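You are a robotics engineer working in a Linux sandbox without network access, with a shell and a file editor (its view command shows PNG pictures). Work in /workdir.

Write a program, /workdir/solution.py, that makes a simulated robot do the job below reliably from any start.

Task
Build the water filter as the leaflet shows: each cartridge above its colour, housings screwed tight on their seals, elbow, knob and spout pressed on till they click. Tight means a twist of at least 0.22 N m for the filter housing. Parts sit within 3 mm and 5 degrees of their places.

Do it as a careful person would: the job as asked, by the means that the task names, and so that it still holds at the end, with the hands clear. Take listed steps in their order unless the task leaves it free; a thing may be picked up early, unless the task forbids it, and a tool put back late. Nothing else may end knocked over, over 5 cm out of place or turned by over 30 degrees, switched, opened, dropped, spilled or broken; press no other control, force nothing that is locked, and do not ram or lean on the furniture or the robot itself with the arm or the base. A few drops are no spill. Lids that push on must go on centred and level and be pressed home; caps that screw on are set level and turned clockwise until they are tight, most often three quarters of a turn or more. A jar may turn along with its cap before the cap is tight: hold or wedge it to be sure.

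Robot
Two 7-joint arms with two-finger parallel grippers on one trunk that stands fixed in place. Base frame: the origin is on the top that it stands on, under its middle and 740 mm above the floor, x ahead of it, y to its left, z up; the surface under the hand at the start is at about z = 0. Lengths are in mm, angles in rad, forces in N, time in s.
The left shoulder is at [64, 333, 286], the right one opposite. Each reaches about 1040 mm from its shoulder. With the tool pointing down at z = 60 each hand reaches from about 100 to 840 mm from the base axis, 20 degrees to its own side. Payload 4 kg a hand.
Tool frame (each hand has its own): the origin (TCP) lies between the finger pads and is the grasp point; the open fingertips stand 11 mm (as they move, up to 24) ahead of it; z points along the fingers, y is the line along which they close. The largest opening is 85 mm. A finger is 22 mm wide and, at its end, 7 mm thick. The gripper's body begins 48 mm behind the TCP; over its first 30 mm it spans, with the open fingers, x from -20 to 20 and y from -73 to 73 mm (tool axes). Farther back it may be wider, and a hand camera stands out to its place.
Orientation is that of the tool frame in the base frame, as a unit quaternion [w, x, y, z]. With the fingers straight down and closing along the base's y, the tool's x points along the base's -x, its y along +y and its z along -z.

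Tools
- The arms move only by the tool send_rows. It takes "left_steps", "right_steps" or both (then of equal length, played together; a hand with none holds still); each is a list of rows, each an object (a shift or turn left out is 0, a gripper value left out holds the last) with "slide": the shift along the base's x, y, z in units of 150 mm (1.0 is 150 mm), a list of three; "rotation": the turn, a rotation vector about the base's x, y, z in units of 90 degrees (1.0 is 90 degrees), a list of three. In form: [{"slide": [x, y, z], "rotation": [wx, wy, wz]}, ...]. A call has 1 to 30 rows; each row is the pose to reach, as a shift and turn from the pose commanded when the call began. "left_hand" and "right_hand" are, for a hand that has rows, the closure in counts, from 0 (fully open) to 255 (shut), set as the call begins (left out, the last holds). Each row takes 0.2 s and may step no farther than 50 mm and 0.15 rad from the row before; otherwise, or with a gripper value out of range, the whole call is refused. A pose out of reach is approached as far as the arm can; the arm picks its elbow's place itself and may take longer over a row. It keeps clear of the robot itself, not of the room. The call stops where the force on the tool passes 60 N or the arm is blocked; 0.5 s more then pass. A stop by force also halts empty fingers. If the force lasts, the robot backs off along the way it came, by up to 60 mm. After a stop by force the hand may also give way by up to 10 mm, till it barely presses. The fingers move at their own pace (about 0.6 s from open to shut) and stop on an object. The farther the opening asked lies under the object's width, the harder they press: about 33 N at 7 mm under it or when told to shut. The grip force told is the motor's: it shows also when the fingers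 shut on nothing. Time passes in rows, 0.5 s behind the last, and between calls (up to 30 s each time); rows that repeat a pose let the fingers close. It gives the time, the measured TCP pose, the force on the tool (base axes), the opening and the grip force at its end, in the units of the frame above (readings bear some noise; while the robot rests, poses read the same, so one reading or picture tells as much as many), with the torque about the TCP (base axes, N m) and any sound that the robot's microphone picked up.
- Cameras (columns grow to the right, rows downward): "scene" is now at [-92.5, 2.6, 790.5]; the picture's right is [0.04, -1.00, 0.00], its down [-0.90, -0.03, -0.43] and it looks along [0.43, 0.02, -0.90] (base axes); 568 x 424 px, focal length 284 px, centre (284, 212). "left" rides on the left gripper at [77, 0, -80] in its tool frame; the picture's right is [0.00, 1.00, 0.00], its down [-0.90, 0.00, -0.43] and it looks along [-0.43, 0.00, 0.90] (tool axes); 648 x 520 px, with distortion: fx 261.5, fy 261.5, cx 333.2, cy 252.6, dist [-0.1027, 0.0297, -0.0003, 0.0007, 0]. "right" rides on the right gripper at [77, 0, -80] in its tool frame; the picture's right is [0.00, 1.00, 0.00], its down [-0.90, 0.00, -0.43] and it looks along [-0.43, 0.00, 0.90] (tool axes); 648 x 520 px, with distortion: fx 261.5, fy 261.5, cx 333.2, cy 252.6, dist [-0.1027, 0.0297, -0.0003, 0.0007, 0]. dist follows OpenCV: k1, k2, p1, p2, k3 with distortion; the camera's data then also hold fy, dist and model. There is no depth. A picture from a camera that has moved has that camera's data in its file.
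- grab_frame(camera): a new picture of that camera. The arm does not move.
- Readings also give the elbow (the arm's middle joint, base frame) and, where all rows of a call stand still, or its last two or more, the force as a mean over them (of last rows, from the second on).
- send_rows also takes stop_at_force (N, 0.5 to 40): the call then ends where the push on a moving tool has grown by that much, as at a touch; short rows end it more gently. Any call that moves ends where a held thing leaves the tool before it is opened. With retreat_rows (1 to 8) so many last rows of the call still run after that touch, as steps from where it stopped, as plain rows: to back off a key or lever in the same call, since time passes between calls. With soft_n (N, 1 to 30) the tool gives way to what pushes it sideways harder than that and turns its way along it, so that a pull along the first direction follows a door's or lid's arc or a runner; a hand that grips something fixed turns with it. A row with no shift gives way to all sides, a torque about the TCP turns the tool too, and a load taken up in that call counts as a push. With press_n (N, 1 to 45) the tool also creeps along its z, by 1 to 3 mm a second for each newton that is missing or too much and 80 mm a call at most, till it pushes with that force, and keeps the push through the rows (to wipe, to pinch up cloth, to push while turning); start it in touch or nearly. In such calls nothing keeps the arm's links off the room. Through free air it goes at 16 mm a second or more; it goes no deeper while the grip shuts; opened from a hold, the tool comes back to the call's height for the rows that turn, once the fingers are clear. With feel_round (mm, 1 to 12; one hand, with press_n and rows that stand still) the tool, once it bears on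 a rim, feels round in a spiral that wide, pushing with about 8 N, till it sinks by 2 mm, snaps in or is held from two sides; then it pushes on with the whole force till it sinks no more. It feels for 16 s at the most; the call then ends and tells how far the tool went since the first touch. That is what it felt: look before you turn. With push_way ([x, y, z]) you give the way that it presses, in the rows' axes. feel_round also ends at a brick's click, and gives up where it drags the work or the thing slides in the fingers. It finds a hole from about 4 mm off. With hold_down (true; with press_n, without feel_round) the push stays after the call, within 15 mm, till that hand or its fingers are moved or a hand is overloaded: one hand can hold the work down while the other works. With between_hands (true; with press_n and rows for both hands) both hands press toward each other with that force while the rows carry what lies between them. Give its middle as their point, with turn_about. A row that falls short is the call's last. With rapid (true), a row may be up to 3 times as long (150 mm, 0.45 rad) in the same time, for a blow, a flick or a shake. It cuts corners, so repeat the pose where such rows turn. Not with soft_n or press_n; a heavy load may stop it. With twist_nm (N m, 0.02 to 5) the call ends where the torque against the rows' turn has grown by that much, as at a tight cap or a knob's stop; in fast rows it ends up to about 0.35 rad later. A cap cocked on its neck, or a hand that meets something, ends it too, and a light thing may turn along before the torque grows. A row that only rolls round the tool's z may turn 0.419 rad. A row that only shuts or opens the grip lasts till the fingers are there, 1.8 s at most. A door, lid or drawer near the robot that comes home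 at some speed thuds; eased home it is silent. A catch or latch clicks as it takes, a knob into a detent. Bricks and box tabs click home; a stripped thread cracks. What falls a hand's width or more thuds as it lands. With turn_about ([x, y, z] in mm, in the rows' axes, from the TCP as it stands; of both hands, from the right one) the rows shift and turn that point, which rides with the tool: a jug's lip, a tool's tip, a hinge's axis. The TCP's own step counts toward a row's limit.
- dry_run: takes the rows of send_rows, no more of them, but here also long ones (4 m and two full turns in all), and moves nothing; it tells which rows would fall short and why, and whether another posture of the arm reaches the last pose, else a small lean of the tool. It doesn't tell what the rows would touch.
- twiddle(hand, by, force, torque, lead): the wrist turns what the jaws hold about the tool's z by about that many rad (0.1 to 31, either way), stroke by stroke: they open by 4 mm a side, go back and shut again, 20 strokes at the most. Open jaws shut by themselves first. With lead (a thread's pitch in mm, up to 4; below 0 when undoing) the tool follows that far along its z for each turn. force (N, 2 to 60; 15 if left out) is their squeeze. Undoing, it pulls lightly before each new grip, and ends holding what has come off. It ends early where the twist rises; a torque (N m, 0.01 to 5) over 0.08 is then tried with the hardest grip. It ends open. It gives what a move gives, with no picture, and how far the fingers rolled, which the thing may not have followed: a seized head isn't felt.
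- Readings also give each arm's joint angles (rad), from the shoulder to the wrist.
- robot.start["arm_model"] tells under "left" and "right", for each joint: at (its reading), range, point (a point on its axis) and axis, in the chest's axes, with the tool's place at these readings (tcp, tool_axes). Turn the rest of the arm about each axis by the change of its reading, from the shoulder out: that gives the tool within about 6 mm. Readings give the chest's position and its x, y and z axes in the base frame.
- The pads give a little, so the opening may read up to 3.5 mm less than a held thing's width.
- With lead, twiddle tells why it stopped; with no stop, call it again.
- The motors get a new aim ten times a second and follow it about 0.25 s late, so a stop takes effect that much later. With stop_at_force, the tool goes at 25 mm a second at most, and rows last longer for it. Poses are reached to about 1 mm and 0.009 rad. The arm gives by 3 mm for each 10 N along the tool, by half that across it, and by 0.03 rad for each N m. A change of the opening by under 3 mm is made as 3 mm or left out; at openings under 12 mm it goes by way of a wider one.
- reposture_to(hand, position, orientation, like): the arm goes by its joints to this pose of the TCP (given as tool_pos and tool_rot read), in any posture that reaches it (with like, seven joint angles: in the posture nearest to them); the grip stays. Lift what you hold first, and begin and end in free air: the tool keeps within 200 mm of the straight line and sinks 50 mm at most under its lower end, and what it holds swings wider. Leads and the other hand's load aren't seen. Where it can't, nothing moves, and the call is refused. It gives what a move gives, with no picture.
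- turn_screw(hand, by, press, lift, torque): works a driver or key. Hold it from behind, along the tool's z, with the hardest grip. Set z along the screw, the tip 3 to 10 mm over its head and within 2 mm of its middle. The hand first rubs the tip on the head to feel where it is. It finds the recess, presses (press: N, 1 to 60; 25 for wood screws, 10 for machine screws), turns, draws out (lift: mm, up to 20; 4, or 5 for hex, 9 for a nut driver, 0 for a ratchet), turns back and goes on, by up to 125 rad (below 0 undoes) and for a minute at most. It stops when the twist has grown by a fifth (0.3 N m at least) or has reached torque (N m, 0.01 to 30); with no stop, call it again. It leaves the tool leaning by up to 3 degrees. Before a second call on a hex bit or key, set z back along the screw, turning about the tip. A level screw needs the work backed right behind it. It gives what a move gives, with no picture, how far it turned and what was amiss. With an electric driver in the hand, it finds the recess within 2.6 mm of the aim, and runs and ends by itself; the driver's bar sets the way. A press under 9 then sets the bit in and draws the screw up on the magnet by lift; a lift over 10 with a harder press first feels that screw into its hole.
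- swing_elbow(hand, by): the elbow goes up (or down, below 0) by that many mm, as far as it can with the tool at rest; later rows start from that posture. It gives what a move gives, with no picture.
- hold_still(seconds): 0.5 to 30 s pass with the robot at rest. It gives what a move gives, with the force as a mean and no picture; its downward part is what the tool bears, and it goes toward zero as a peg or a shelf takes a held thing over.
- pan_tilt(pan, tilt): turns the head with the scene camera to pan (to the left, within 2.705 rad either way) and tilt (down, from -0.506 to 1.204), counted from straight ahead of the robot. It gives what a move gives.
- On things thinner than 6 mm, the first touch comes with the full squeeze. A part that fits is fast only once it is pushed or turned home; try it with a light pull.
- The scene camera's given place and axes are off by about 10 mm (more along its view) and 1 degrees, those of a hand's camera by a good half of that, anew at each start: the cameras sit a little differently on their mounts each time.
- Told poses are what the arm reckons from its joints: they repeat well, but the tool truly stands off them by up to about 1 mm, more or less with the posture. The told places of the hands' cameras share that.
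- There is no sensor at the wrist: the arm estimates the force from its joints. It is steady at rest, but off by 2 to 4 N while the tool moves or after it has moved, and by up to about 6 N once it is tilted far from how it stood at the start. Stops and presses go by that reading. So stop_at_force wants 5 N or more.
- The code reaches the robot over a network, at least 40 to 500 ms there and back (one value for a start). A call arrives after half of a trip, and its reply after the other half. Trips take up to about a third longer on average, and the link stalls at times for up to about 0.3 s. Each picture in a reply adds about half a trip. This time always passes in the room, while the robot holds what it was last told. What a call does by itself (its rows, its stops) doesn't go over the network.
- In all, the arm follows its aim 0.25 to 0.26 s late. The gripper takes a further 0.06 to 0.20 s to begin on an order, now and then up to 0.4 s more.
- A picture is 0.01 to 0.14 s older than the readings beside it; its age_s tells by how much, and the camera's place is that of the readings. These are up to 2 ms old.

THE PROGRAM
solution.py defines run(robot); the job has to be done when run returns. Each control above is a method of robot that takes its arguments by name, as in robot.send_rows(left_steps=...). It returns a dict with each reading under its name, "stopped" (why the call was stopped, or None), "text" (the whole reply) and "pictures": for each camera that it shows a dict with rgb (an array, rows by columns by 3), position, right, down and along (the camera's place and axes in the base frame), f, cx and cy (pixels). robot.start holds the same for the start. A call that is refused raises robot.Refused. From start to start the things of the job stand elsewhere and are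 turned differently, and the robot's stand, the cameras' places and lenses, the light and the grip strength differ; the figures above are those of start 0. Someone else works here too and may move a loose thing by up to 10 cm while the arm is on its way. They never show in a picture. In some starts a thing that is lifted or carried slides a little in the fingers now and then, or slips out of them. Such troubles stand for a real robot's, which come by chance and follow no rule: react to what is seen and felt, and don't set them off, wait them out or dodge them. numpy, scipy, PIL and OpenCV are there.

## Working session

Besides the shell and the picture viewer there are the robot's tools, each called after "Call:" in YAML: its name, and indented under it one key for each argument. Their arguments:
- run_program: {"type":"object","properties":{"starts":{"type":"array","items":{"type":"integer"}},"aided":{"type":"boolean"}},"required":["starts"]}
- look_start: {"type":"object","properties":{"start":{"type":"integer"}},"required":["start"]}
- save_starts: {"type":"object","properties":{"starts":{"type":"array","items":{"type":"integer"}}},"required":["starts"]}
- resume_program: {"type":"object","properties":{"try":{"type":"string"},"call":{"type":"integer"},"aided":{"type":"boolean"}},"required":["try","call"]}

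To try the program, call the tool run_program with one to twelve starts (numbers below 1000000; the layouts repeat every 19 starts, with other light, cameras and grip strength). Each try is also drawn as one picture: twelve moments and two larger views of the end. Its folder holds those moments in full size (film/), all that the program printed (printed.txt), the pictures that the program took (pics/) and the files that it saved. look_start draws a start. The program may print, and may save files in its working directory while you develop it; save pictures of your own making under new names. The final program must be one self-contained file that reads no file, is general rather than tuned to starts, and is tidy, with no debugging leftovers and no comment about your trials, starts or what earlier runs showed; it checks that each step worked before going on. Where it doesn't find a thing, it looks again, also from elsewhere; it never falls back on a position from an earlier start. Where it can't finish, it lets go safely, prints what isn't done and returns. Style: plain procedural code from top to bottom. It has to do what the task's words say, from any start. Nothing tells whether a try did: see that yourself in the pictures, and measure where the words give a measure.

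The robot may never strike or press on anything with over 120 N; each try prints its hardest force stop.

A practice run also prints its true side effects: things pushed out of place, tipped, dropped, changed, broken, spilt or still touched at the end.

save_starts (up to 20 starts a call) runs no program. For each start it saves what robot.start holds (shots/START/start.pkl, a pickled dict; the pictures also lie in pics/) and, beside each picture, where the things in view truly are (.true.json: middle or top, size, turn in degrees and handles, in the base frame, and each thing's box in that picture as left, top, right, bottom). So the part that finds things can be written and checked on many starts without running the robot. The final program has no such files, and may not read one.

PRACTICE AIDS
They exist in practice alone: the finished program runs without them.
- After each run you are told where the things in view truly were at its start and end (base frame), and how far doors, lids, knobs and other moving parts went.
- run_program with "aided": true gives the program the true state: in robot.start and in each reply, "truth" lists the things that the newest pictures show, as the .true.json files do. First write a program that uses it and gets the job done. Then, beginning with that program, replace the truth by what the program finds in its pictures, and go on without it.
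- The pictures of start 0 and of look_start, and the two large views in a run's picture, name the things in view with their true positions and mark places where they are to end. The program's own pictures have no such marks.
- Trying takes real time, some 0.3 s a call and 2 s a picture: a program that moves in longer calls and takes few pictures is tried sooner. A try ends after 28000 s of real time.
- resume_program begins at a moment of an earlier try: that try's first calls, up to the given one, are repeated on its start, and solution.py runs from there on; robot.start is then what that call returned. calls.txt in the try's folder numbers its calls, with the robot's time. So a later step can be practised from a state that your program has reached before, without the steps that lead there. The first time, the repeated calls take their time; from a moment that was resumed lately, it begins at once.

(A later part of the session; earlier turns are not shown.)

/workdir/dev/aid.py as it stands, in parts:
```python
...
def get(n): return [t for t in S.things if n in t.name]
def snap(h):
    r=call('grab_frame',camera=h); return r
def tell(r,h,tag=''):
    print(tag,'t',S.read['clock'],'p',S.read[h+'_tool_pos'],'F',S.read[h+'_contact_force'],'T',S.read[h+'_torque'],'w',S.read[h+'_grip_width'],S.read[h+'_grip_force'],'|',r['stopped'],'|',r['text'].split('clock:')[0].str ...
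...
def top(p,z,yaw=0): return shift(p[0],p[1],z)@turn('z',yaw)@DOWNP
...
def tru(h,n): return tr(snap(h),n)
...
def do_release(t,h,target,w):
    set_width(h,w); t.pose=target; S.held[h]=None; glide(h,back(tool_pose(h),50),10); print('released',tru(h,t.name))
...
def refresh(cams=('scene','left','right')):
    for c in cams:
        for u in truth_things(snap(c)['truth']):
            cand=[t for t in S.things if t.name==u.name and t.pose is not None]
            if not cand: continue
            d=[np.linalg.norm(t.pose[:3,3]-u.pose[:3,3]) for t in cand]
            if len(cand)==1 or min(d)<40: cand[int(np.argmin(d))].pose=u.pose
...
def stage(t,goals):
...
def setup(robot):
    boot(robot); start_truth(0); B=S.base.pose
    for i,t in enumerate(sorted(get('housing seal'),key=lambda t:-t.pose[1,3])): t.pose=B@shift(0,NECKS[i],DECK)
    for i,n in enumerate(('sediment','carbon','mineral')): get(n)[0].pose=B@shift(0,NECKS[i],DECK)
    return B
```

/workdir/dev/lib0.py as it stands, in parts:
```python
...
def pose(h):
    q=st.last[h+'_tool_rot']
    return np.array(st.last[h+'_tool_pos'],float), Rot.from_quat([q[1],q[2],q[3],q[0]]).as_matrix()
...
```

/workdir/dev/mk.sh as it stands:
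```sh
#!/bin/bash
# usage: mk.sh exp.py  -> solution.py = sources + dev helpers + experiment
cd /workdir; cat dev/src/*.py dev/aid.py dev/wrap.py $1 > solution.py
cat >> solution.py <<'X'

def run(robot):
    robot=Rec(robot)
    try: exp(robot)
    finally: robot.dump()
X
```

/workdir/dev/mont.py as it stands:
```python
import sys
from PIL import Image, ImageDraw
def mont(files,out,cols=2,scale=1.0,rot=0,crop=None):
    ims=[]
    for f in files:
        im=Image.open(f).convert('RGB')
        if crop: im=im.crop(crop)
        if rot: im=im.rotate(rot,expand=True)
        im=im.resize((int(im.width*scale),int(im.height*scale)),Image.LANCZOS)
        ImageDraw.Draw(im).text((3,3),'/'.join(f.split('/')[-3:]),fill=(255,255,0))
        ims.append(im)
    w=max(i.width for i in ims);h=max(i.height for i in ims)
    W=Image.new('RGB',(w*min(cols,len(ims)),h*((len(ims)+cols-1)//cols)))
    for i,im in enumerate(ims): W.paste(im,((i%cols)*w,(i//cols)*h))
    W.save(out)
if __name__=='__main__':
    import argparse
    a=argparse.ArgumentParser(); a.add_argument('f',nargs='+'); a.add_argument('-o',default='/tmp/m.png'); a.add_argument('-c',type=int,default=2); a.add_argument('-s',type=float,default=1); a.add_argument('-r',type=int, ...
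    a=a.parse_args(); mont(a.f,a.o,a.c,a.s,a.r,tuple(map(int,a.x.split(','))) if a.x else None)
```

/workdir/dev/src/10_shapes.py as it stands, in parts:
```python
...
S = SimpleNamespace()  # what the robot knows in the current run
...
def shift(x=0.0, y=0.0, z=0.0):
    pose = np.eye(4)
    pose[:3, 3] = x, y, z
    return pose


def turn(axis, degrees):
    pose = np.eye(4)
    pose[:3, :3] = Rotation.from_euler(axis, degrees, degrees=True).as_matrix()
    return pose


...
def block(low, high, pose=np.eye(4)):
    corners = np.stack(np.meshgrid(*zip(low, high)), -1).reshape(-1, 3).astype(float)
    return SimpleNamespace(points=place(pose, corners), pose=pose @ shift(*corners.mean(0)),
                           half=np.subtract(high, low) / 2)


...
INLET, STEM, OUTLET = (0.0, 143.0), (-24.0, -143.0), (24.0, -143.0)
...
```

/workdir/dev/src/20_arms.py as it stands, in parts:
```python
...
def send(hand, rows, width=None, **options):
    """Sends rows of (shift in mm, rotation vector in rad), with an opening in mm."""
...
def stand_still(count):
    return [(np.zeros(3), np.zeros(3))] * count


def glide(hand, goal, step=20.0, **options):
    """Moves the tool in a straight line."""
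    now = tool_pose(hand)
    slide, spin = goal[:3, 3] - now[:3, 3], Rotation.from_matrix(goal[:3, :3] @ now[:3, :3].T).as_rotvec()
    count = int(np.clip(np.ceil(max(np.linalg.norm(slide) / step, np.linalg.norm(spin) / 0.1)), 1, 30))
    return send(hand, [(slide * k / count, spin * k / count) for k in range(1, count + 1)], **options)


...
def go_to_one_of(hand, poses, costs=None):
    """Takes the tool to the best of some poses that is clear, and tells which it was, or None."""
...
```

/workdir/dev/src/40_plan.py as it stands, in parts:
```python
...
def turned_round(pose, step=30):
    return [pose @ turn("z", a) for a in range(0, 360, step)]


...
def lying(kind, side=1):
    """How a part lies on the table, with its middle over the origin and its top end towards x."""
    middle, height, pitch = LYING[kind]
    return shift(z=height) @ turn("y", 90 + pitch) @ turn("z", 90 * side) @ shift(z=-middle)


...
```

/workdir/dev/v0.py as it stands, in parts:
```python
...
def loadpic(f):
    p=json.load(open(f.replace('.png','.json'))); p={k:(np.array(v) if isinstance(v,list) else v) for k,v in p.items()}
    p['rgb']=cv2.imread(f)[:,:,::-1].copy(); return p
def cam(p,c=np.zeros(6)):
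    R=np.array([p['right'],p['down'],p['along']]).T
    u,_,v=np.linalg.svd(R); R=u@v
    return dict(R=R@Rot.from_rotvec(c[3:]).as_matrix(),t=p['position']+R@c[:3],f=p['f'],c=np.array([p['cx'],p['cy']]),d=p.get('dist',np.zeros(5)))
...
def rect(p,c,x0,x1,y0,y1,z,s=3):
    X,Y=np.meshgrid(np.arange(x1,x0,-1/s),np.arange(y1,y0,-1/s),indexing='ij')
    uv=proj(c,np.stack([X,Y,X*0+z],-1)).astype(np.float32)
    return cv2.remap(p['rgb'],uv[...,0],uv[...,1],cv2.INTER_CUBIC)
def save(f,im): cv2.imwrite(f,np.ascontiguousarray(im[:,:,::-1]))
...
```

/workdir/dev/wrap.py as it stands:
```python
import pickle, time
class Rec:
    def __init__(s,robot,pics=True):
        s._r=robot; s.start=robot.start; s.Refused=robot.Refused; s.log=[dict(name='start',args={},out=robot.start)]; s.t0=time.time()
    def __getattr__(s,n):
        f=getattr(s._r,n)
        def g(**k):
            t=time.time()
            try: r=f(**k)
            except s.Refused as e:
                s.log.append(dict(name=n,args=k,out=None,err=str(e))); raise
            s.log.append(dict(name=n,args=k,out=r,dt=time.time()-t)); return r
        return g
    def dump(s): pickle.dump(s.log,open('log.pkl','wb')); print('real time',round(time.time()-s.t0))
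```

Call:
resume_program:
  try: "015_start0"
  call: 139
  aided: true

```text
start 0: the program ran to its end; ended at 398 s after 31 calls; force stops 0; side effects: none; picture: runs/017_start0/film.png
truly, at the start (base frame, mm): housing seal middle [253.0, 78.0, 19.0], turned -89.0 degrees; sediment cartridge middle [411.0, -310.0, 40.0], turned 155.0 degrees; housing seal middle [254.0, -7.0, 19.0], turned -89.0 degrees; carbon cartridge middle [97.0, 16.0, 40.0], turned 74.0 degrees; housing seal middle [255.0, -92.0, 19.0], turned -89.0 degrees; mineral cartridge middle [263.0, -244.0, 40.0], turned -15.0 degrees; filter housing middle [437.0, 371.0, 26.0], turned -2.0 degrees; filter housing middle [345.0, 261.0, 26.0], turned 100.0 degrees; filter housing middle [239.0, 303.0, 26.0], turned 94.0 degrees; inlet elbow middle [169.0, -48.0, 8.0], turned 158.0 degrees; valve knob middle [473.0, -189.0, 12.0], turned 31.0 degrees; swivel spout middle [452.0, -253.0, 9.0], turned -77.0 degrees; filter base middle [365.0, 10.0, 25.0], turned -90.0 degrees; seal board middle [254.0, -7.0, 12.0], turned -89.0 degrees; filter leaflet middle [610.0, 123.0, 133.0], turned -87.0 degrees; tap cover middle [400.0, -385.0, 19.0], turned -90.0 degrees
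truly, at the end (base frame, mm): sediment cartridge middle [366.0, 95.0, 74.0], turned -160.0 degrees; housing seal middle [365.0, 9.0, 37.0], turned -91.0 degrees; carbon cartridge middle [365.0, 11.0, 74.0], turned 134.0 degrees; housing seal middle [366.0, -74.0, 37.0], turned -90.0 degrees; mineral cartridge middle [365.0, -74.0, 74.0], turned 15.0 degrees; filter housing middle [437.0, 371.0, 26.0], turned -2.0 degrees; filter housing middle [365.0, 95.0, 85.0], turned -41.0 degrees; filter housing middle [239.0, 303.0, 26.0], turned 94.0 degrees; inlet elbow middle [169.0, -48.0, 8.0], turned 158.0 degrees; valve knob middle [469.0, -245.0, 12.0], turned 31.0 degrees; swivel spout middle [452.0, -253.0, 9.0], turned -77.0 degrees; filter base middle [365.0, 10.0, 25.0], turned -90.0 degrees; seal board middle [254.0, -7.0, 12.0], turned -89.0 degrees; tap cover middle [400.0, -385.0, 19.0], turned -90.0 degrees; knurled clamp ring middle [320.0, -390.0, 12.0], turned -90.0 degrees; new tap cartridge middle [243.0, -395.0, 37.0], turned -90.0 degrees
plan right tilt 0 z [ 0.  0. -1.] x [-0.87 -0.5  -0.  ] open 50.0 cost 0.6 0.9 put z [ 0.  0. -1.]
took 0.8 True [ 341. -133.   40.] [0. 0. 1.]
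grip t 370.1 p [472.9, -188.9, 31.1] F [0.1, -0.8, -0.4] T [0.2, 0.15, 0.04] w 0.0 26.1 | None |  []
[([469.0, -245.0, 12.0], 31.0, 0, [0.0, 23.0])]
hover [([469.0, -245.0, 12.0], 31.0, 0, [0.0, 23.0])]
[([469.0, -245.0, 12.0], 31.0, 0, [0.0, 23.0])]
down t 383.1 p [341.0, -132.9, 74.0] F [-0.8, -1.1, 0.7] T [0.01, 0.04, -0.05] w 0.0 26.7 | stopped in row 10 (right hand): the force on the tool changed by as much as was asked; the commanded pose now lies on the row's line, as far along as the tool got |  []
[([469.0, -245.0, 12.0], 31.0, 0, [0.0, 23.0])]
press t 386.1 p [341.1, -132.8, 73.9] F [-2.6, -2.6, 10.2] T [0.0, 0.07, -0.04] w 0.0 22.8 | None |  []
[([469.0, -245.0, 12.0], 31.0, 0, [0.0, 23.0])] {"right joints allow a turn about the tool's z of": [1.571, -6.283]}
press t 389.2 p [341.1, -132.8, 73.9] F [-4.5, -3.7, 20.1] T [-0.06, 0.12, -0.06] w 0.0 22.9 | None |  []
[([469.0, -245.0, 12.0], 31.0, 0, [0.0, 23.0])] {"right joints allow a turn about the tool's z of": [1.571, -6.283]}
press t 392.2 p [341.1, -132.8, 73.9] F [-6.4, -5.0, 30.0] T [-0.07, 0.15, -0.03] w 0.0 23.2 | None |  []
[([469.0, -245.0, 12.0], 31.0, 0, [0.0, 23.0])] {"right joints allow a turn about the tool's z of": [1.571, -6.283]}
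released [([469.0, -245.0, 12.0], 31.0, 0, [0.0, 23.0])]
real time 35
```

```bash
cd /workdir; python3 dev/mont.py $(ls runs/017_start0/pics/*right.png | tail -10 | sed -n '1,6p;9,10p') -c 4 -s 2 -x 220,150,440,400 -o /tmp/a.png
```

```text
(no output)
```

View /tmp/a.png

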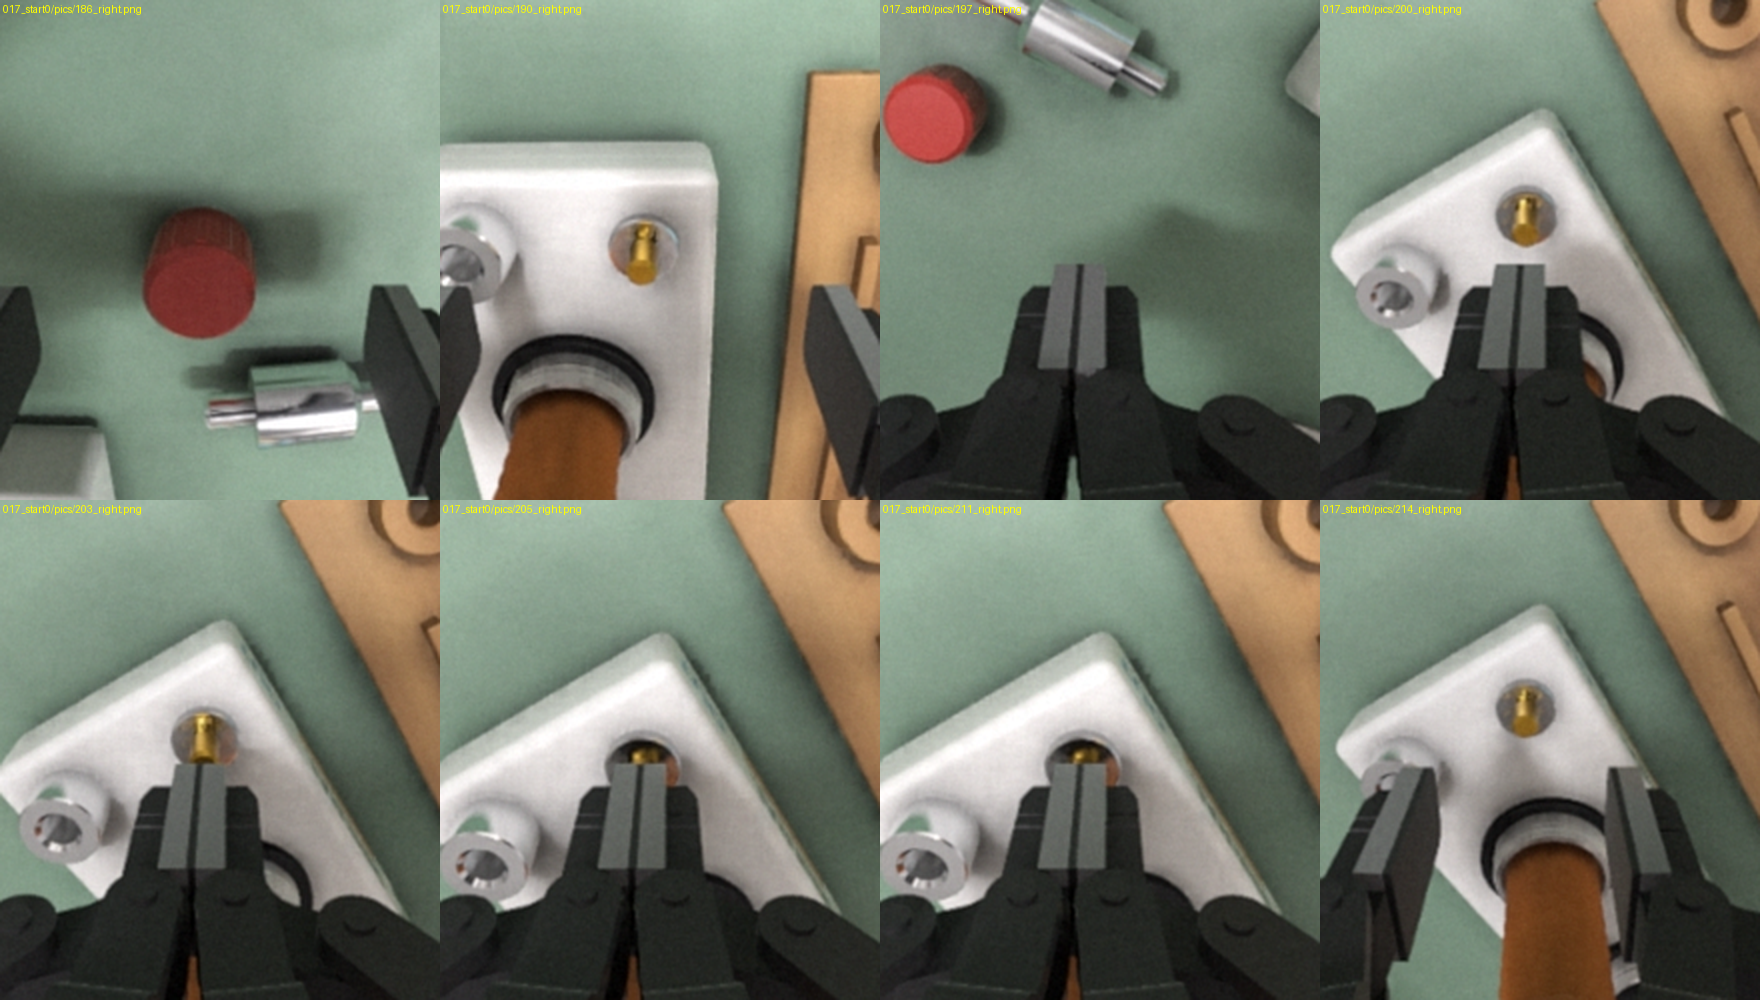

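```bash
cd /workdir; cat > dev/e5.py <<'E'
def press_test(h,t,tool):
    glide(h,shift(z=18)@tool,10); print(tru(h,t.name))
    tell(glide(h,shift(z=-8)@tool,2,stop_at_force=6),h,'down'); print(tru(h,t.name))
    if S.read[h+'_tool_pos'][2]>tool[2,3]+9: tell(send(h,stand_still(10),press_n=8,feel_round=5,push_way=[0,0,-1]),h,'feel'); print(tru(h,t.name))
    for f in (10,20,30):
        r=send(h,stand_still(8),press_n=f,push_way=[0,0,-1]); tell(r,h,'press'); print(tru(h,t.name),{k:v for k,v in r.items() if k not in S.robot.start and 'mean' not in k and 'allow' not in k})
def exp(robot):
    B=setup(robot); h='right'
    sorted(get('filter housing'),key=lambda t:t.pose[1,3])[0].pose=B@shift(0,85,39)
    refresh([h])
    t=get('knob')[0]; goal=B@shift(*STEM,38)
    h,tool,m=stage(t,turned_round(goal)); press_test(h,t,tool); do_release(t,h,goal,40)
    t=get('elbow')[0]; goal=B@shift(*INLET,37)@turn('z',180)
    go_to_one_of(h,[top(t.pose[:3,3],55,y) for y in (0,90,180,-90)]); snap(h)
    h,tool,m=stage(t,[goal]); press_test(h,t,tool); do_release(t,h,goal,48)
    t=get('spout')[0]
    for y in (0,90,180):
        go_to_one_of(h,[top((445,-245),90,y)]); snap(h)
E
bash dev/mk.sh dev/e5.py; tail -1 runs/017_start0/calls.txt
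```

```text
170 397.2 s grab_frame
```

Call:
resume_program:
  try: "017_start0"
  call: 170
  aided: true

```text
start 0: the program ran to its end; ended at 572 s after 76 calls; force stops 0; side effects: mixer leaflet was pushed out of place; picture: runs/018_start0/film.png
truly, at the start (base frame, mm): housing seal middle [253.0, 78.0, 19.0], turned -89.0 degrees; sediment cartridge middle [411.0, -310.0, 40.0], turned 155.0 degrees; housing seal middle [254.0, -7.0, 19.0], turned -89.0 degrees; carbon cartridge middle [97.0, 16.0, 40.0], turned 74.0 degrees; housing seal middle [255.0, -92.0, 19.0], turned -89.0 degrees; mineral cartridge middle [263.0, -244.0, 40.0], turned -15.0 degrees; filter housing middle [437.0, 371.0, 26.0], turned -2.0 degrees; filter housing middle [345.0, 261.0, 26.0], turned 100.0 degrees; filter housing middle [239.0, 303.0, 26.0], turned 94.0 degrees; inlet elbow middle [169.0, -48.0, 8.0], turned 158.0 degrees; valve knob middle [473.0, -189.0, 12.0], turned 31.0 degrees; swivel spout middle [452.0, -253.0, 9.0], turned -77.0 degrees; filter base middle [365.0, 10.0, 25.0], turned -90.0 degrees; seal board middle [254.0, -7.0, 12.0], turned -89.0 degrees; filter leaflet middle [610.0, 123.0, 133.0], turned -87.0 degrees; tap cover middle [400.0, -385.0, 19.0], turned -90.0 degrees
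truly, at the end (base frame, mm): sediment cartridge middle [366.0, 95.0, 74.0], turned -160.0 degrees; housing seal middle [365.0, 9.0, 37.0], turned -91.0 degrees; carbon cartridge middle [365.0, 11.0, 74.0], turned 134.0 degrees; housing seal middle [366.0, -74.0, 37.0], turned -90.0 degrees; mineral cartridge middle [365.0, -74.0, 74.0], turned 15.0 degrees; filter housing middle [437.0, 371.0, 26.0], turned -2.0 degrees; filter housing middle [365.0, 95.0, 85.0], turned -41.0 degrees; filter housing middle [239.0, 303.0, 26.0], turned 94.0 degrees; inlet elbow middle [357.0, 154.0, 57.0], turned -95.0 degrees; valve knob middle [341.0, -133.0, 50.0], turned -60.0 degrees; swivel spout middle [452.0, -253.0, 9.0], turned -77.0 degrees; tap cover middle [400.0, -385.0, 19.0], turned -90.0 degrees; knurled clamp ring middle [320.0, -390.0, 12.0], turned -90.0 degrees; tap handle middle [446.0, -498.0, 13.0], turned -91.0 degrees; new tap cartridge middle [243.0, -395.0, 37.0], turned -90.0 degrees; filter base middle [365.0, 10.0, 25.0], turned -90.0 degrees
, as far along as the tool got |  []
[([341.0, -133.0, 51.0], -60.0, 0, [39.0, 62.0])]
press t 431.1 p [341.7, -132.3, 69.6] F [0.8, 0.4, 9.1] T [0.04, 0.21, 0.03] w 26.4 33.0 | None |  []
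[([341.0, -133.0, 51.0], -60.0, 0, [39.0, 62.0])] {}
press t 434.2 p [341.9, -131.8, 69.2] F [-0.7, -0.7, 19.2] T [-0.04, 0.25, 0.06] w 26.4 32.5 | None |  []
[([341.0, -133.0, 51.0], -60.0, 0, [39.0, 62.0])] {}
press t 437.2 p [341.8, -131.6, 68.1] F [-3.7, -2.1, 29.7] T [0.0, 0.12, 0.1] w 26.4 33.1 | None |  [('heard', 'snap')]
[([341.0, -133.0, 50.0], -60.0, 0, [38.0, 61.0])] {'heard': 'snap'}
released [([341.0, -133.0, 50.0], -60.0, 0, [38.0, 61.0])]
plan right tilt 45 z [-0.26 -0.66 -0.71] x [-0.26 -0.66  0.71] open 58.5 cost 3.0 8.5 put z [ 0.71  0.01 -0.71]
took 3.4 False [251.38 142.98  11.  ] [0. 0. 1.]
grip t 477.2 p [176.6, -28.4, 26.6] F [0.5, -0.3, 0.6] T [0.15, 0.19, 0.02] w 35.2 32.6 | None |  []
[([170.0, -48.0, 68.0], 161.0, 90, [57.0, 79.0])]
hover [([253.0, 151.0, 67.0], 176.0, 1, [46.0, 89.0])]
down t 494.1 p [233.3, 151.8, 51.9] F [-1.0, -1.1, 6.6] T [-0.16, 0.32, 0.32] w 35.2 33.0 | None |  []
[([253.0, 152.0, 31.0], 176.0, 1, [10.0, 52.0])]
released [([253.0, 152.0, 31.0], 176.0, 0, [10.0, 52.0])]
plan right tilt 0 z [-0. -0. -1.] x [ 1.    0.02 -0.  ] open 58.5 cost 0.9 0.8 put z [-0. -0. -1.]
took 0.3 True [365. 153.  37.] [0. 0. 1.]
grip t 512.0 p [250.5, 151.5, 55.3] F [0.1, -1.6, 1.1] T [0.31, 0.1, 0.07] w 35.2 33.3 | None |  []
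[([254.0, 151.0, 91.0], 177.0, 0, [70.0, 112.0])]
hover [([357.0, 154.0, 92.0], -95.0, 1, [71.0, 113.0])]
[([357.0, 155.0, 76.0], -95.0, 1, [55.0, 97.0])]
down t 527.8 p [356.5, 152.1, 82.4] F [0.4, -0.8, 1.4] T [0.11, 0.2, 0.11] w 35.2 32.8 | stopped in row 12 (right hand): the force on the tool changed by as much as was asked; the commanded pose now lies on the row's line, as far along as the tool got |  []
[([357.0, 154.0, 58.0], -95.0, 1, [37.0, 80.0])]
press t 530.8 p [356.5, 152.3, 82.2] F [-1.4, -3.7, 9.3] T [0.04, 0.17, 0.08] w 35.2 32.5 | None |  []
[([357.0, 154.0, 58.0], -95.0, 0, [37.0, 79.0])] {}
press t 533.8 p [356.2, 151.8, 81.0] F [-5.0, -9.5, 20.8] T [0.04, 0.1, 0.06] w 35.2 33.1 | None |  [('heard', 'snap')]
[([357.0, 154.0, 57.0], -95.0, 0, [36.0, 78.0])] {'heard': 'snap'}
press t 536.9 p [356.4, 153.9, 76.5] F [-5.4, -8.4, 27.0] T [-0.09, 0.12, -0.01] w 35.2 32.9 | None |  []
[([357.0, 154.0, 57.0], -95.0, 0, [36.0, 78.0])] {}
released [([357.0, 154.0, 57.0], -95.0, 0, [36.0, 78.0])]
real time 102
```

```bash
cd /workdir; cut -c1-330 runs/018_start0/printed.txt
```

```text
plan right tilt 0 z [-0.  0. -1.] x [ 0.87 -0.5  -0.  ] open 50.0 cost 1.0 0.8 put z [ 0.  0. -1.]
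took 0.8 True [ 341. -133.   38.] [0. 0. 1.]
grip t 410.9 p [468.8, -245.0, 30.6] F [-0.7, -0.2, -0.2] T [0.01, 0.16, 0.15] w 26.4 33.4 | None |  []
[([469.0, -246.0, 71.0], 31.0, 0, [60.0, 83.0])]
hover [([340.0, -134.0, 85.0], -59.0, 0, [73.0, 97.0])]
[([341.0, -134.0, 68.0], -59.0, 0, [56.0, 80.0])]
down t 428.0 p [341.4, -132.3, 69.7] F [1.9, 1.3, 1.3] T [-0.06, 0.25, 0.01] w 26.4 32.3 | stopped in row 12 (right hand): the force on the tool changed by as much as was asked; the commanded pose now lies on the row's line, as far along as the tool got |  []
[([341.0, -133.0, 51.0], -60.0, 0, [39.0, 62.0])]
press t 431.1 p [341.7, -132.3, 69.6] F [0.8, 0.4, 9.1] T [0.04, 0.21, 0.03] w 26.4 33.0 | None |  []
[([341.0, -133.0, 51.0], -60.0, 0, [39.0, 62.0])] {}
press t 434.2 p [341.9, -131.8, 69.2] F [-0.7, -0.7, 19.2] T [-0.04, 0.25, 0.06] w 26.4 32.5 | None |  []
[([341.0, -133.0, 51.0], -60.0, 0, [39.0, 62.0])] {}
press t 437.2 p [341.8, -131.6, 68.1] F [-3.7, -2.1, 29.7] T [0.0, 0.12, 0.1] w 26.4 33.1 | None |  [('heard', 'snap')]
[([341.0, -133.0, 50.0], -60.0, 0, [38.0, 61.0])] {'heard': 'snap'}
released [([341.0, -133.0, 50.0], -60.0, 0, [38.0, 61.0])]
plan right tilt 45 z [-0.26 -0.66 -0.71] x [-0.26 -0.66  0.71] open 58.5 cost 3.0 8.5 put z [ 0.71  0.01 -0.71]
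took 3.4 False [251.38 142.98  11.  ] [0. 0. 1.]
grip t 477.2 p [176.6, -28.4, 26.6] F [0.5, -0.3, 0.6] T [0.15, 0.19, 0.02] w 35.2 32.6 | None |  []
[([170.0, -48.0, 68.0], 161.0, 90, [57.0, 79.0])]
hover [([253.0, 151.0, 67.0], 176.0, 1, [46.0, 89.0])]
down t 494.1 p [233.3, 151.8, 51.9] F [-1.0, -1.1, 6.6] T [-0.16, 0.32, 0.32] w 35.2 33.0 | None |  []
[([253.0, 152.0, 31.0], 176.0, 1, [10.0, 52.0])]
released [([253.0, 152.0, 31.0], 176.0, 0, [10.0, 52.0])]
plan right tilt 0 z [-0. -0. -1.] x [ 1.    0.02 -0.  ] open 58.5 cost 0.9 0.8 put z [-0. -0. -1.]
took 0.3 True [365. 153.  37.] [0. 0. 1.]
grip t 512.0 p [250.5, 151.5, 55.3] F [0.1, -1.6, 1.1] T [0.31, 0.1, 0.07] w 35.2 33.3 | None |  []
[([254.0, 151.0, 91.0], 177.0, 0, [70.0, 112.0])]
hover [([357.0, 154.0, 92.0], -95.0, 1, [71.0, 113.0])]
[([357.0, 155.0, 76.0], -95.0, 1, [55.0, 97.0])]
down t 527.8 p [356.5, 152.1, 82.4] F [0.4, -0.8, 1.4] T [0.11, 0.2, 0.11] w 35.2 32.8 | stopped in row 12 (right hand): the force on the tool changed by as much as was asked; the commanded pose now lies on the row's line, as far along as the tool got |  []
[([357.0, 154.0, 58.0], -95.0, 1, [37.0, 80.0])]
press t 530.8 p [356.5, 152.3, 82.2] F [-1.4, -3.7, 9.3] T [0.04, 0.17, 0.08] w 35.2 32.5 | None |  []
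[([357.0, 154.0, 58.0], -95.0, 0, [37.0, 79.0])] {}
press t 533.8 p [356.2, 151.8, 81.0] F [-5.0, -9.5, 20.8] T [0.04, 0.1, 0.06] w 35.2 33.1 | None |  [('heard', 'snap')]
[([357.0, 154.0, 57.0], -95.0, 0, [36.0, 78.0])] {'heard': 'snap'}
press t 536.9 p [356.4, 153.9, 76.5] F [-5.4, -8.4, 27.0] T [-0.09, 0.12, -0.01] w 35.2 32.9 | None |  []
[([357.0, 154.0, 57.0], -95.0, 0, [36.0, 78.0])] {}
released [([357.0, 154.0, 57.0], -95.0, 0, [36.0, 78.0])]
real time 102
```

```bash
cd /workdir
ls runs/018_start0/pics/*right.png | wc -l; python3 dev/mont.py $(ls runs/018_start0/pics/*right.png | tail -17 | sed -n '1,4p;5,8p;13,16p') -c 4 -s 1.5 -x 180,110,480,400 -o /tmp/a.png
```

```text
26
```

View /tmp/a.png

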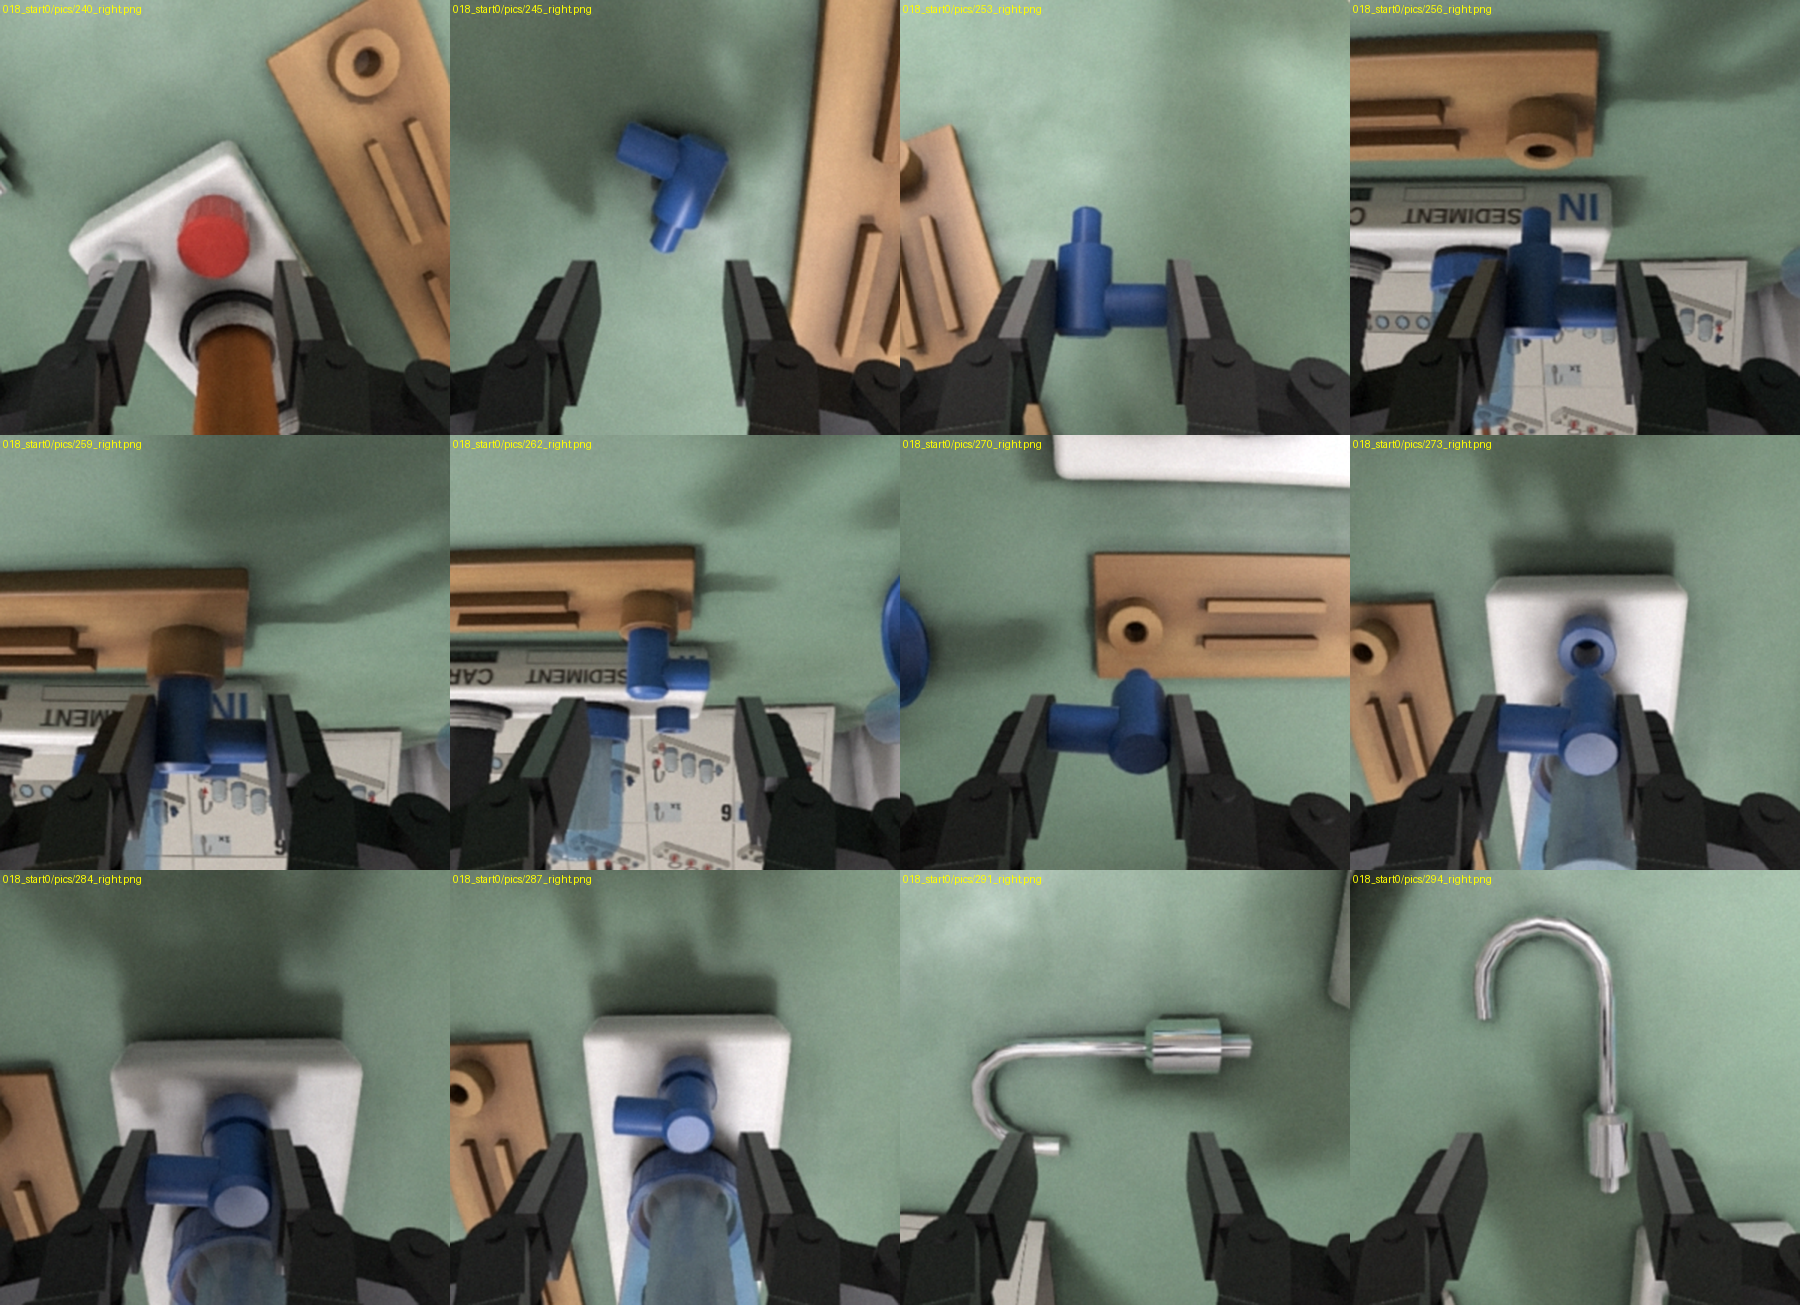

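```bash
cd /workdir; cat > /tmp/t.py <<'E'
exec(open('dev/v0.py').read())
ims=[]
import glob
for f in sorted(glob.glob('runs/018_start0/pics/*right.png'))[-3:]:
    p=loadpic(f); c=cam(p,np.array([6.87,5.67,3.45,.0211,-.0036,.009]))
    im=rect(p,c,400,500,-330,-170,9,5).copy()
    for k in range(0,800,50): im[:,k]=im[:,k]//2
    for k in range(0,500,50): im[k]=im[k]//2
    ims.append(im)
save('/tmp/a.png',np.hstack(ims[:2]))
E
python3 /tmp/t.py
```

```text
(no output)
```

View /tmp/a.png

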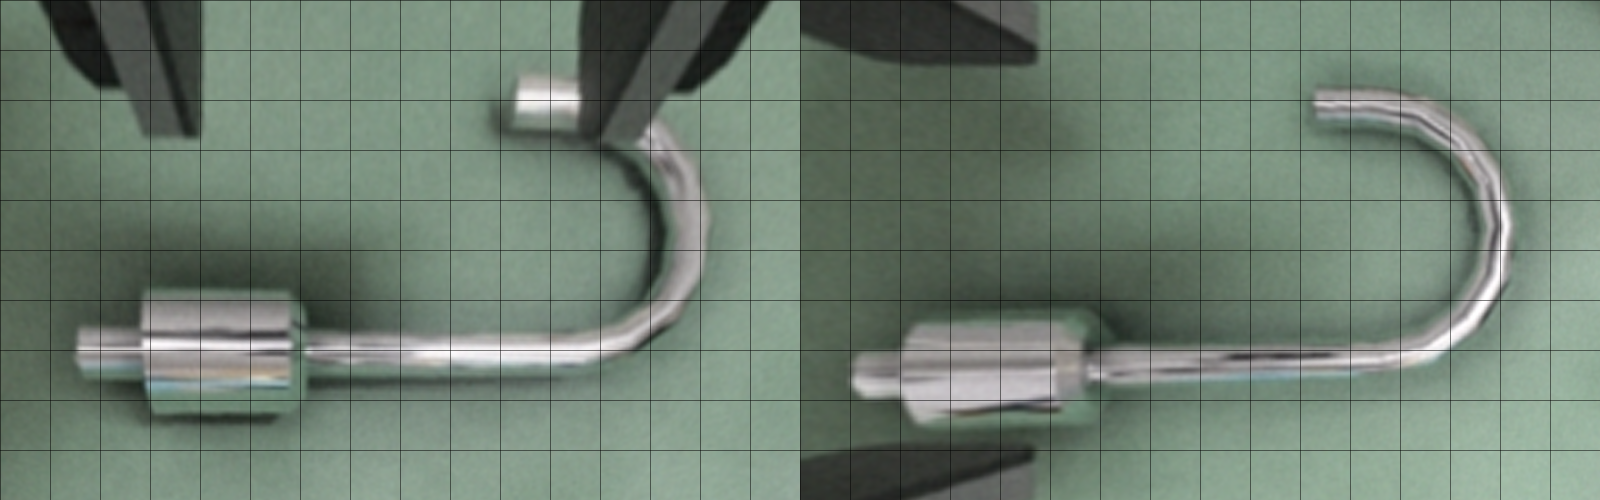

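```bash
cd /workdir; cat > dev/e5.py <<'E'
def press_test(h,t,tool):
    glide(h,shift(z=18)@tool,10); print(tru(h,t.name))
    tell(glide(h,shift(z=-8)@tool,2,stop_at_force=6),h,'down'); print(tru(h,t.name))
    if S.read[h+'_tool_pos'][2]>tool[2,3]+9: tell(send(h,stand_still(10),press_n=8,feel_round=5,push_way=[0,0,-1]),h,'feel'); print(tru(h,t.name))
    for f in (10,16,22,28):
        r=send(h,stand_still(8),press_n=f,push_way=[0,0,-1]); tell(r,h,'press'); print(tru(h,t.name))
        if r.get('heard'): break
def exp(robot):
    B=setup(robot); h='right'
    sorted(get('filter housing'),key=lambda t:t.pose[1,3])[0].pose=B@shift(0,85,39)
    get('knob')[0].pose=B@shift(*STEM,38); get('elbow')[0].pose=B@shift(*INLET,36)@turn('z',180)
    S.furniture.append(block((0,-270,0),(100,270,400),shift(490,-520)@turn('y',25)))
    S.furniture.append(block((100,-900,0),(470,-360,100)))
    t=get('spout')[0]; t.pose=shift(428,-243)@turn('z',-89)@lying('spout')
    print(t.pose)
    goal=B@shift(*OUTLET,36)@turn('z',180)
    h,tool,m=stage(t,[goal]); press_test(h,t,tool); do_release(t,h,goal,36)
    for p,a in (((500,40,170),50),((500,-20,130),60),((480,180,200),60)):
        go_to_one_of(h,[shift(*p)@turn('y',180-a)@turn('z',b)@shift(z=-30) for b in (0,180)]); snap(h)
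E
bash dev/mk.sh dev/e5.py; tail -14 runs/018_start0/calls.txt
```

```text
233 537.3 s grab_frame
234 540.0 s send_rows
235 542.1 s send_rows
236 542.5 s grab_frame
237 544.4 s reposture_to
238 551.8 s reposture_to
239 553.4 s reposture_to
240 553.8 s grab_frame
241 557.9 s reposture_to
242 561.6 s reposture_to
243 562.0 s grab_frame
244 566.8 s reposture_to
245 571.3 s reposture_to
246 571.7 s grab_frame
```

Call:
resume_program:
  try: "018_start0"
  call: 236
  aided: true

```text
start 0: the program ran to its end; ended at 674 s after 55 calls; force stops 0; side effects: none; picture: runs/019_start0/film.png
truly, at the start (base frame, mm): housing seal middle [253.0, 78.0, 19.0], turned -89.0 degrees; sediment cartridge middle [411.0, -310.0, 40.0], turned 155.0 degrees; housing seal middle [254.0, -7.0, 19.0], turned -89.0 degrees; carbon cartridge middle [97.0, 16.0, 40.0], turned 74.0 degrees; housing seal middle [255.0, -92.0, 19.0], turned -89.0 degrees; mineral cartridge middle [263.0, -244.0, 40.0], turned -15.0 degrees; filter housing middle [437.0, 371.0, 26.0], turned -2.0 degrees; filter housing middle [345.0, 261.0, 26.0], turned 100.0 degrees; filter housing middle [239.0, 303.0, 26.0], turned 94.0 degrees; inlet elbow middle [169.0, -48.0, 8.0], turned 158.0 degrees; valve knob middle [473.0, -189.0, 12.0], turned 31.0 degrees; swivel spout middle [452.0, -253.0, 9.0], turned -77.0 degrees; filter base middle [365.0, 10.0, 25.0], turned -90.0 degrees; seal board middle [254.0, -7.0, 12.0], turned -89.0 degrees; filter leaflet middle [610.0, 123.0, 133.0], turned -87.0 degrees; tap cover middle [400.0, -385.0, 19.0], turned -90.0 degrees
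truly, at the end (base frame, mm): sediment cartridge middle [366.0, 95.0, 74.0], turned -160.0 degrees; housing seal middle [365.0, 9.0, 37.0], turned -91.0 degrees; carbon cartridge middle [365.0, 11.0, 74.0], turned 134.0 degrees; housing seal middle [366.0, -74.0, 37.0], turned -90.0 degrees; mineral cartridge middle [365.0, -74.0, 74.0], turned 15.0 degrees; filter housing middle [437.0, 371.0, 26.0], turned -2.0 degrees; filter housing middle [365.0, 95.0, 85.0], turned -41.0 degrees; filter housing middle [239.0, 303.0, 26.0], turned 94.0 degrees; inlet elbow middle [357.0, 154.0, 57.0], turned -95.0 degrees; valve knob middle [341.0, -133.0, 50.0], turned -60.0 degrees; swivel spout middle [365.0, -131.0, 102.0], turned -94.0 degrees; filter leaflet middle [610.0, 123.0, 133.0], turned -87.0 degrees; filter base middle [365.0, 10.0, 25.0], turned -90.0 degrees; seal board middle [254.0, -8.0, 12.0], turned -89.0 degrees
[[   1.      0.      0.02  426.96]
 [   0.02   -0.07   -1.   -183.16]
 [  -0.      1.     -0.07   13.59]
 [   0.      0.      0.      1.  ]]
plan right tilt 90 z [-0.    0.07 -1.  ] x [ 0.02 -1.   -0.07] open 46.0 cost 2.8 10.7 put z [ 0.   -0.07 -1.  ]
took 19.3 False [ 490.   -224.85   13.59] [ 0.    1.   -0.07]
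grip t 577.5 p [427.7, -212.4, 27.5] F [0.1, 0.4, 0.3] T [-0.13, 0.15, 0.11] w 23.1 32.8 | None |  []
[([450.0, -253.0, 69.0], -63.0, 94, [52.0, 87.0])]
hover [([467.0, -155.0, 45.0], 113.0, 94, [27.0, 62.0])]
down t 599.6 p [490.4, -195.6, 27.2] F [0.4, -1.1, 1.2] T [0.05, 0.18, 0.01] w 22.8 32.8 | stopped in row 12 (right hand): the force on the tool changed by as much as was asked; the commanded pose now lies on the row's line, as far along as the tool got |  []
[([468.0, -155.0, 9.0], 114.0, 94, [-8.0, 26.0])]
released [([468.0, -155.0, 9.0], 102.0, 94, [-8.0, 26.0])]
plan right tilt 45 z [ 0.   -0.75 -0.66] x [ 0.    0.66 -0.75] open 46.0 cost 1.9 3.2 put z [ 0.    0.71 -0.71]
took 1.1 True [ 389. -133.   36.] [0. 0. 1.]
grip t 614.9 p [489.8, -184.7, 27.3] F [-0.6, -0.8, 0.7] T [0.05, 0.23, 0.16] w 22.8 32.4 | None |  []
[([467.0, -155.0, 69.0], 110.0, 94, [51.0, 86.0])]
hover [([367.0, -133.0, 143.0], -92.0, 1, [78.0, 209.0])]
[([367.0, -133.0, 126.0], -92.0, 1, [60.0, 191.0])]
down t 634.0 p [389.0, -150.2, 80.0] F [0.1, -0.5, -0.5] T [-0.15, 0.11, 0.06] w 22.8 32.9 | stopped in row 9 (right hand): the force on the tool changed by as much as was asked; the commanded pose now lies on the row's line, as far along as the tool got |  []
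[([367.0, -133.0, 113.0], -92.0, 0, [48.0, 179.0])]
press t 637.1 p [388.4, -150.7, 70.2] F [-0.4, -3.1, 9.2] T [0.02, 0.09, 0.15] w 22.8 32.9 | None |  []
[([367.0, -134.0, 103.0], -92.0, 1, [38.0, 169.0])]
press t 640.1 p [388.3, -150.8, 70.0] F [-0.4, -3.9, 15.0] T [0.09, 0.09, 0.18] w 22.8 32.9 | None |  []
[([367.0, -134.0, 103.0], -92.0, 1, [38.0, 168.0])]
press t 643.3 p [388.4, -150.9, 69.7] F [-0.2, -4.9, 22.9] T [0.14, 0.13, 0.18] w 22.8 33.4 | None |  []
[([367.0, -134.0, 103.0], -92.0, 1, [37.0, 168.0])]
press t 646.5 p [388.6, -151.2, 69.6] F [-1.2, -7.0, 25.9] T [0.16, 0.03, 0.15] w 22.8 32.8 | None |  []
[([366.0, -134.0, 103.0], -92.0, 1, [37.0, 168.0])]
released [([365.0, -131.0, 102.0], -94.0, 3, [35.0, 169.0])]
real time 87
```

```bash
cd /workdir; cut -c1-300 runs/019_start0/printed.txt | head -12;  python3 dev/mont.py $(ls runs/019_start0/pics/*right.png | tail -12 | sed -n '1,4p;9,12p') -c 4 -s 0.75 -o /tmp/a.png
```

```text
[[   1.      0.      0.02  426.96]
 [   0.02   -0.07   -1.   -183.16]
 [  -0.      1.     -0.07   13.59]
 [   0.      0.      0.      1.  ]]
plan right tilt 90 z [-0.    0.07 -1.  ] x [ 0.02 -1.   -0.07] open 46.0 cost 2.8 10.7 put z [ 0.   -0.07 -1.  ]
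took 19.3 False [ 490.   -224.85   13.59] [ 0.    1.   -0.07]
grip t 577.5 p [427.7, -212.4, 27.5] F [0.1, 0.4, 0.3] T [-0.13, 0.15, 0.11] w 23.1 32.8 | None |  []
[([450.0, -253.0, 69.0], -63.0, 94, [52.0, 87.0])]
hover [([467.0, -155.0, 45.0], 113.0, 94, [27.0, 62.0])]
down t 599.6 p [490.4, -195.6, 27.2] F [0.4, -1.1, 1.2] T [0.05, 0.18, 0.01] w 22.8 32.8 | stopped in row 12 (right hand): the force on the tool changed by as much as was asked; the commanded pose now lies on the row's line, as far along as the tool got |  []
[([468.0, -155.0, 9.0], 114.0, 94, [-8.0, 26.0])]
released [([468.0, -155.0, 9.0], 102.0, 94, [-8.0, 26.0])]
```

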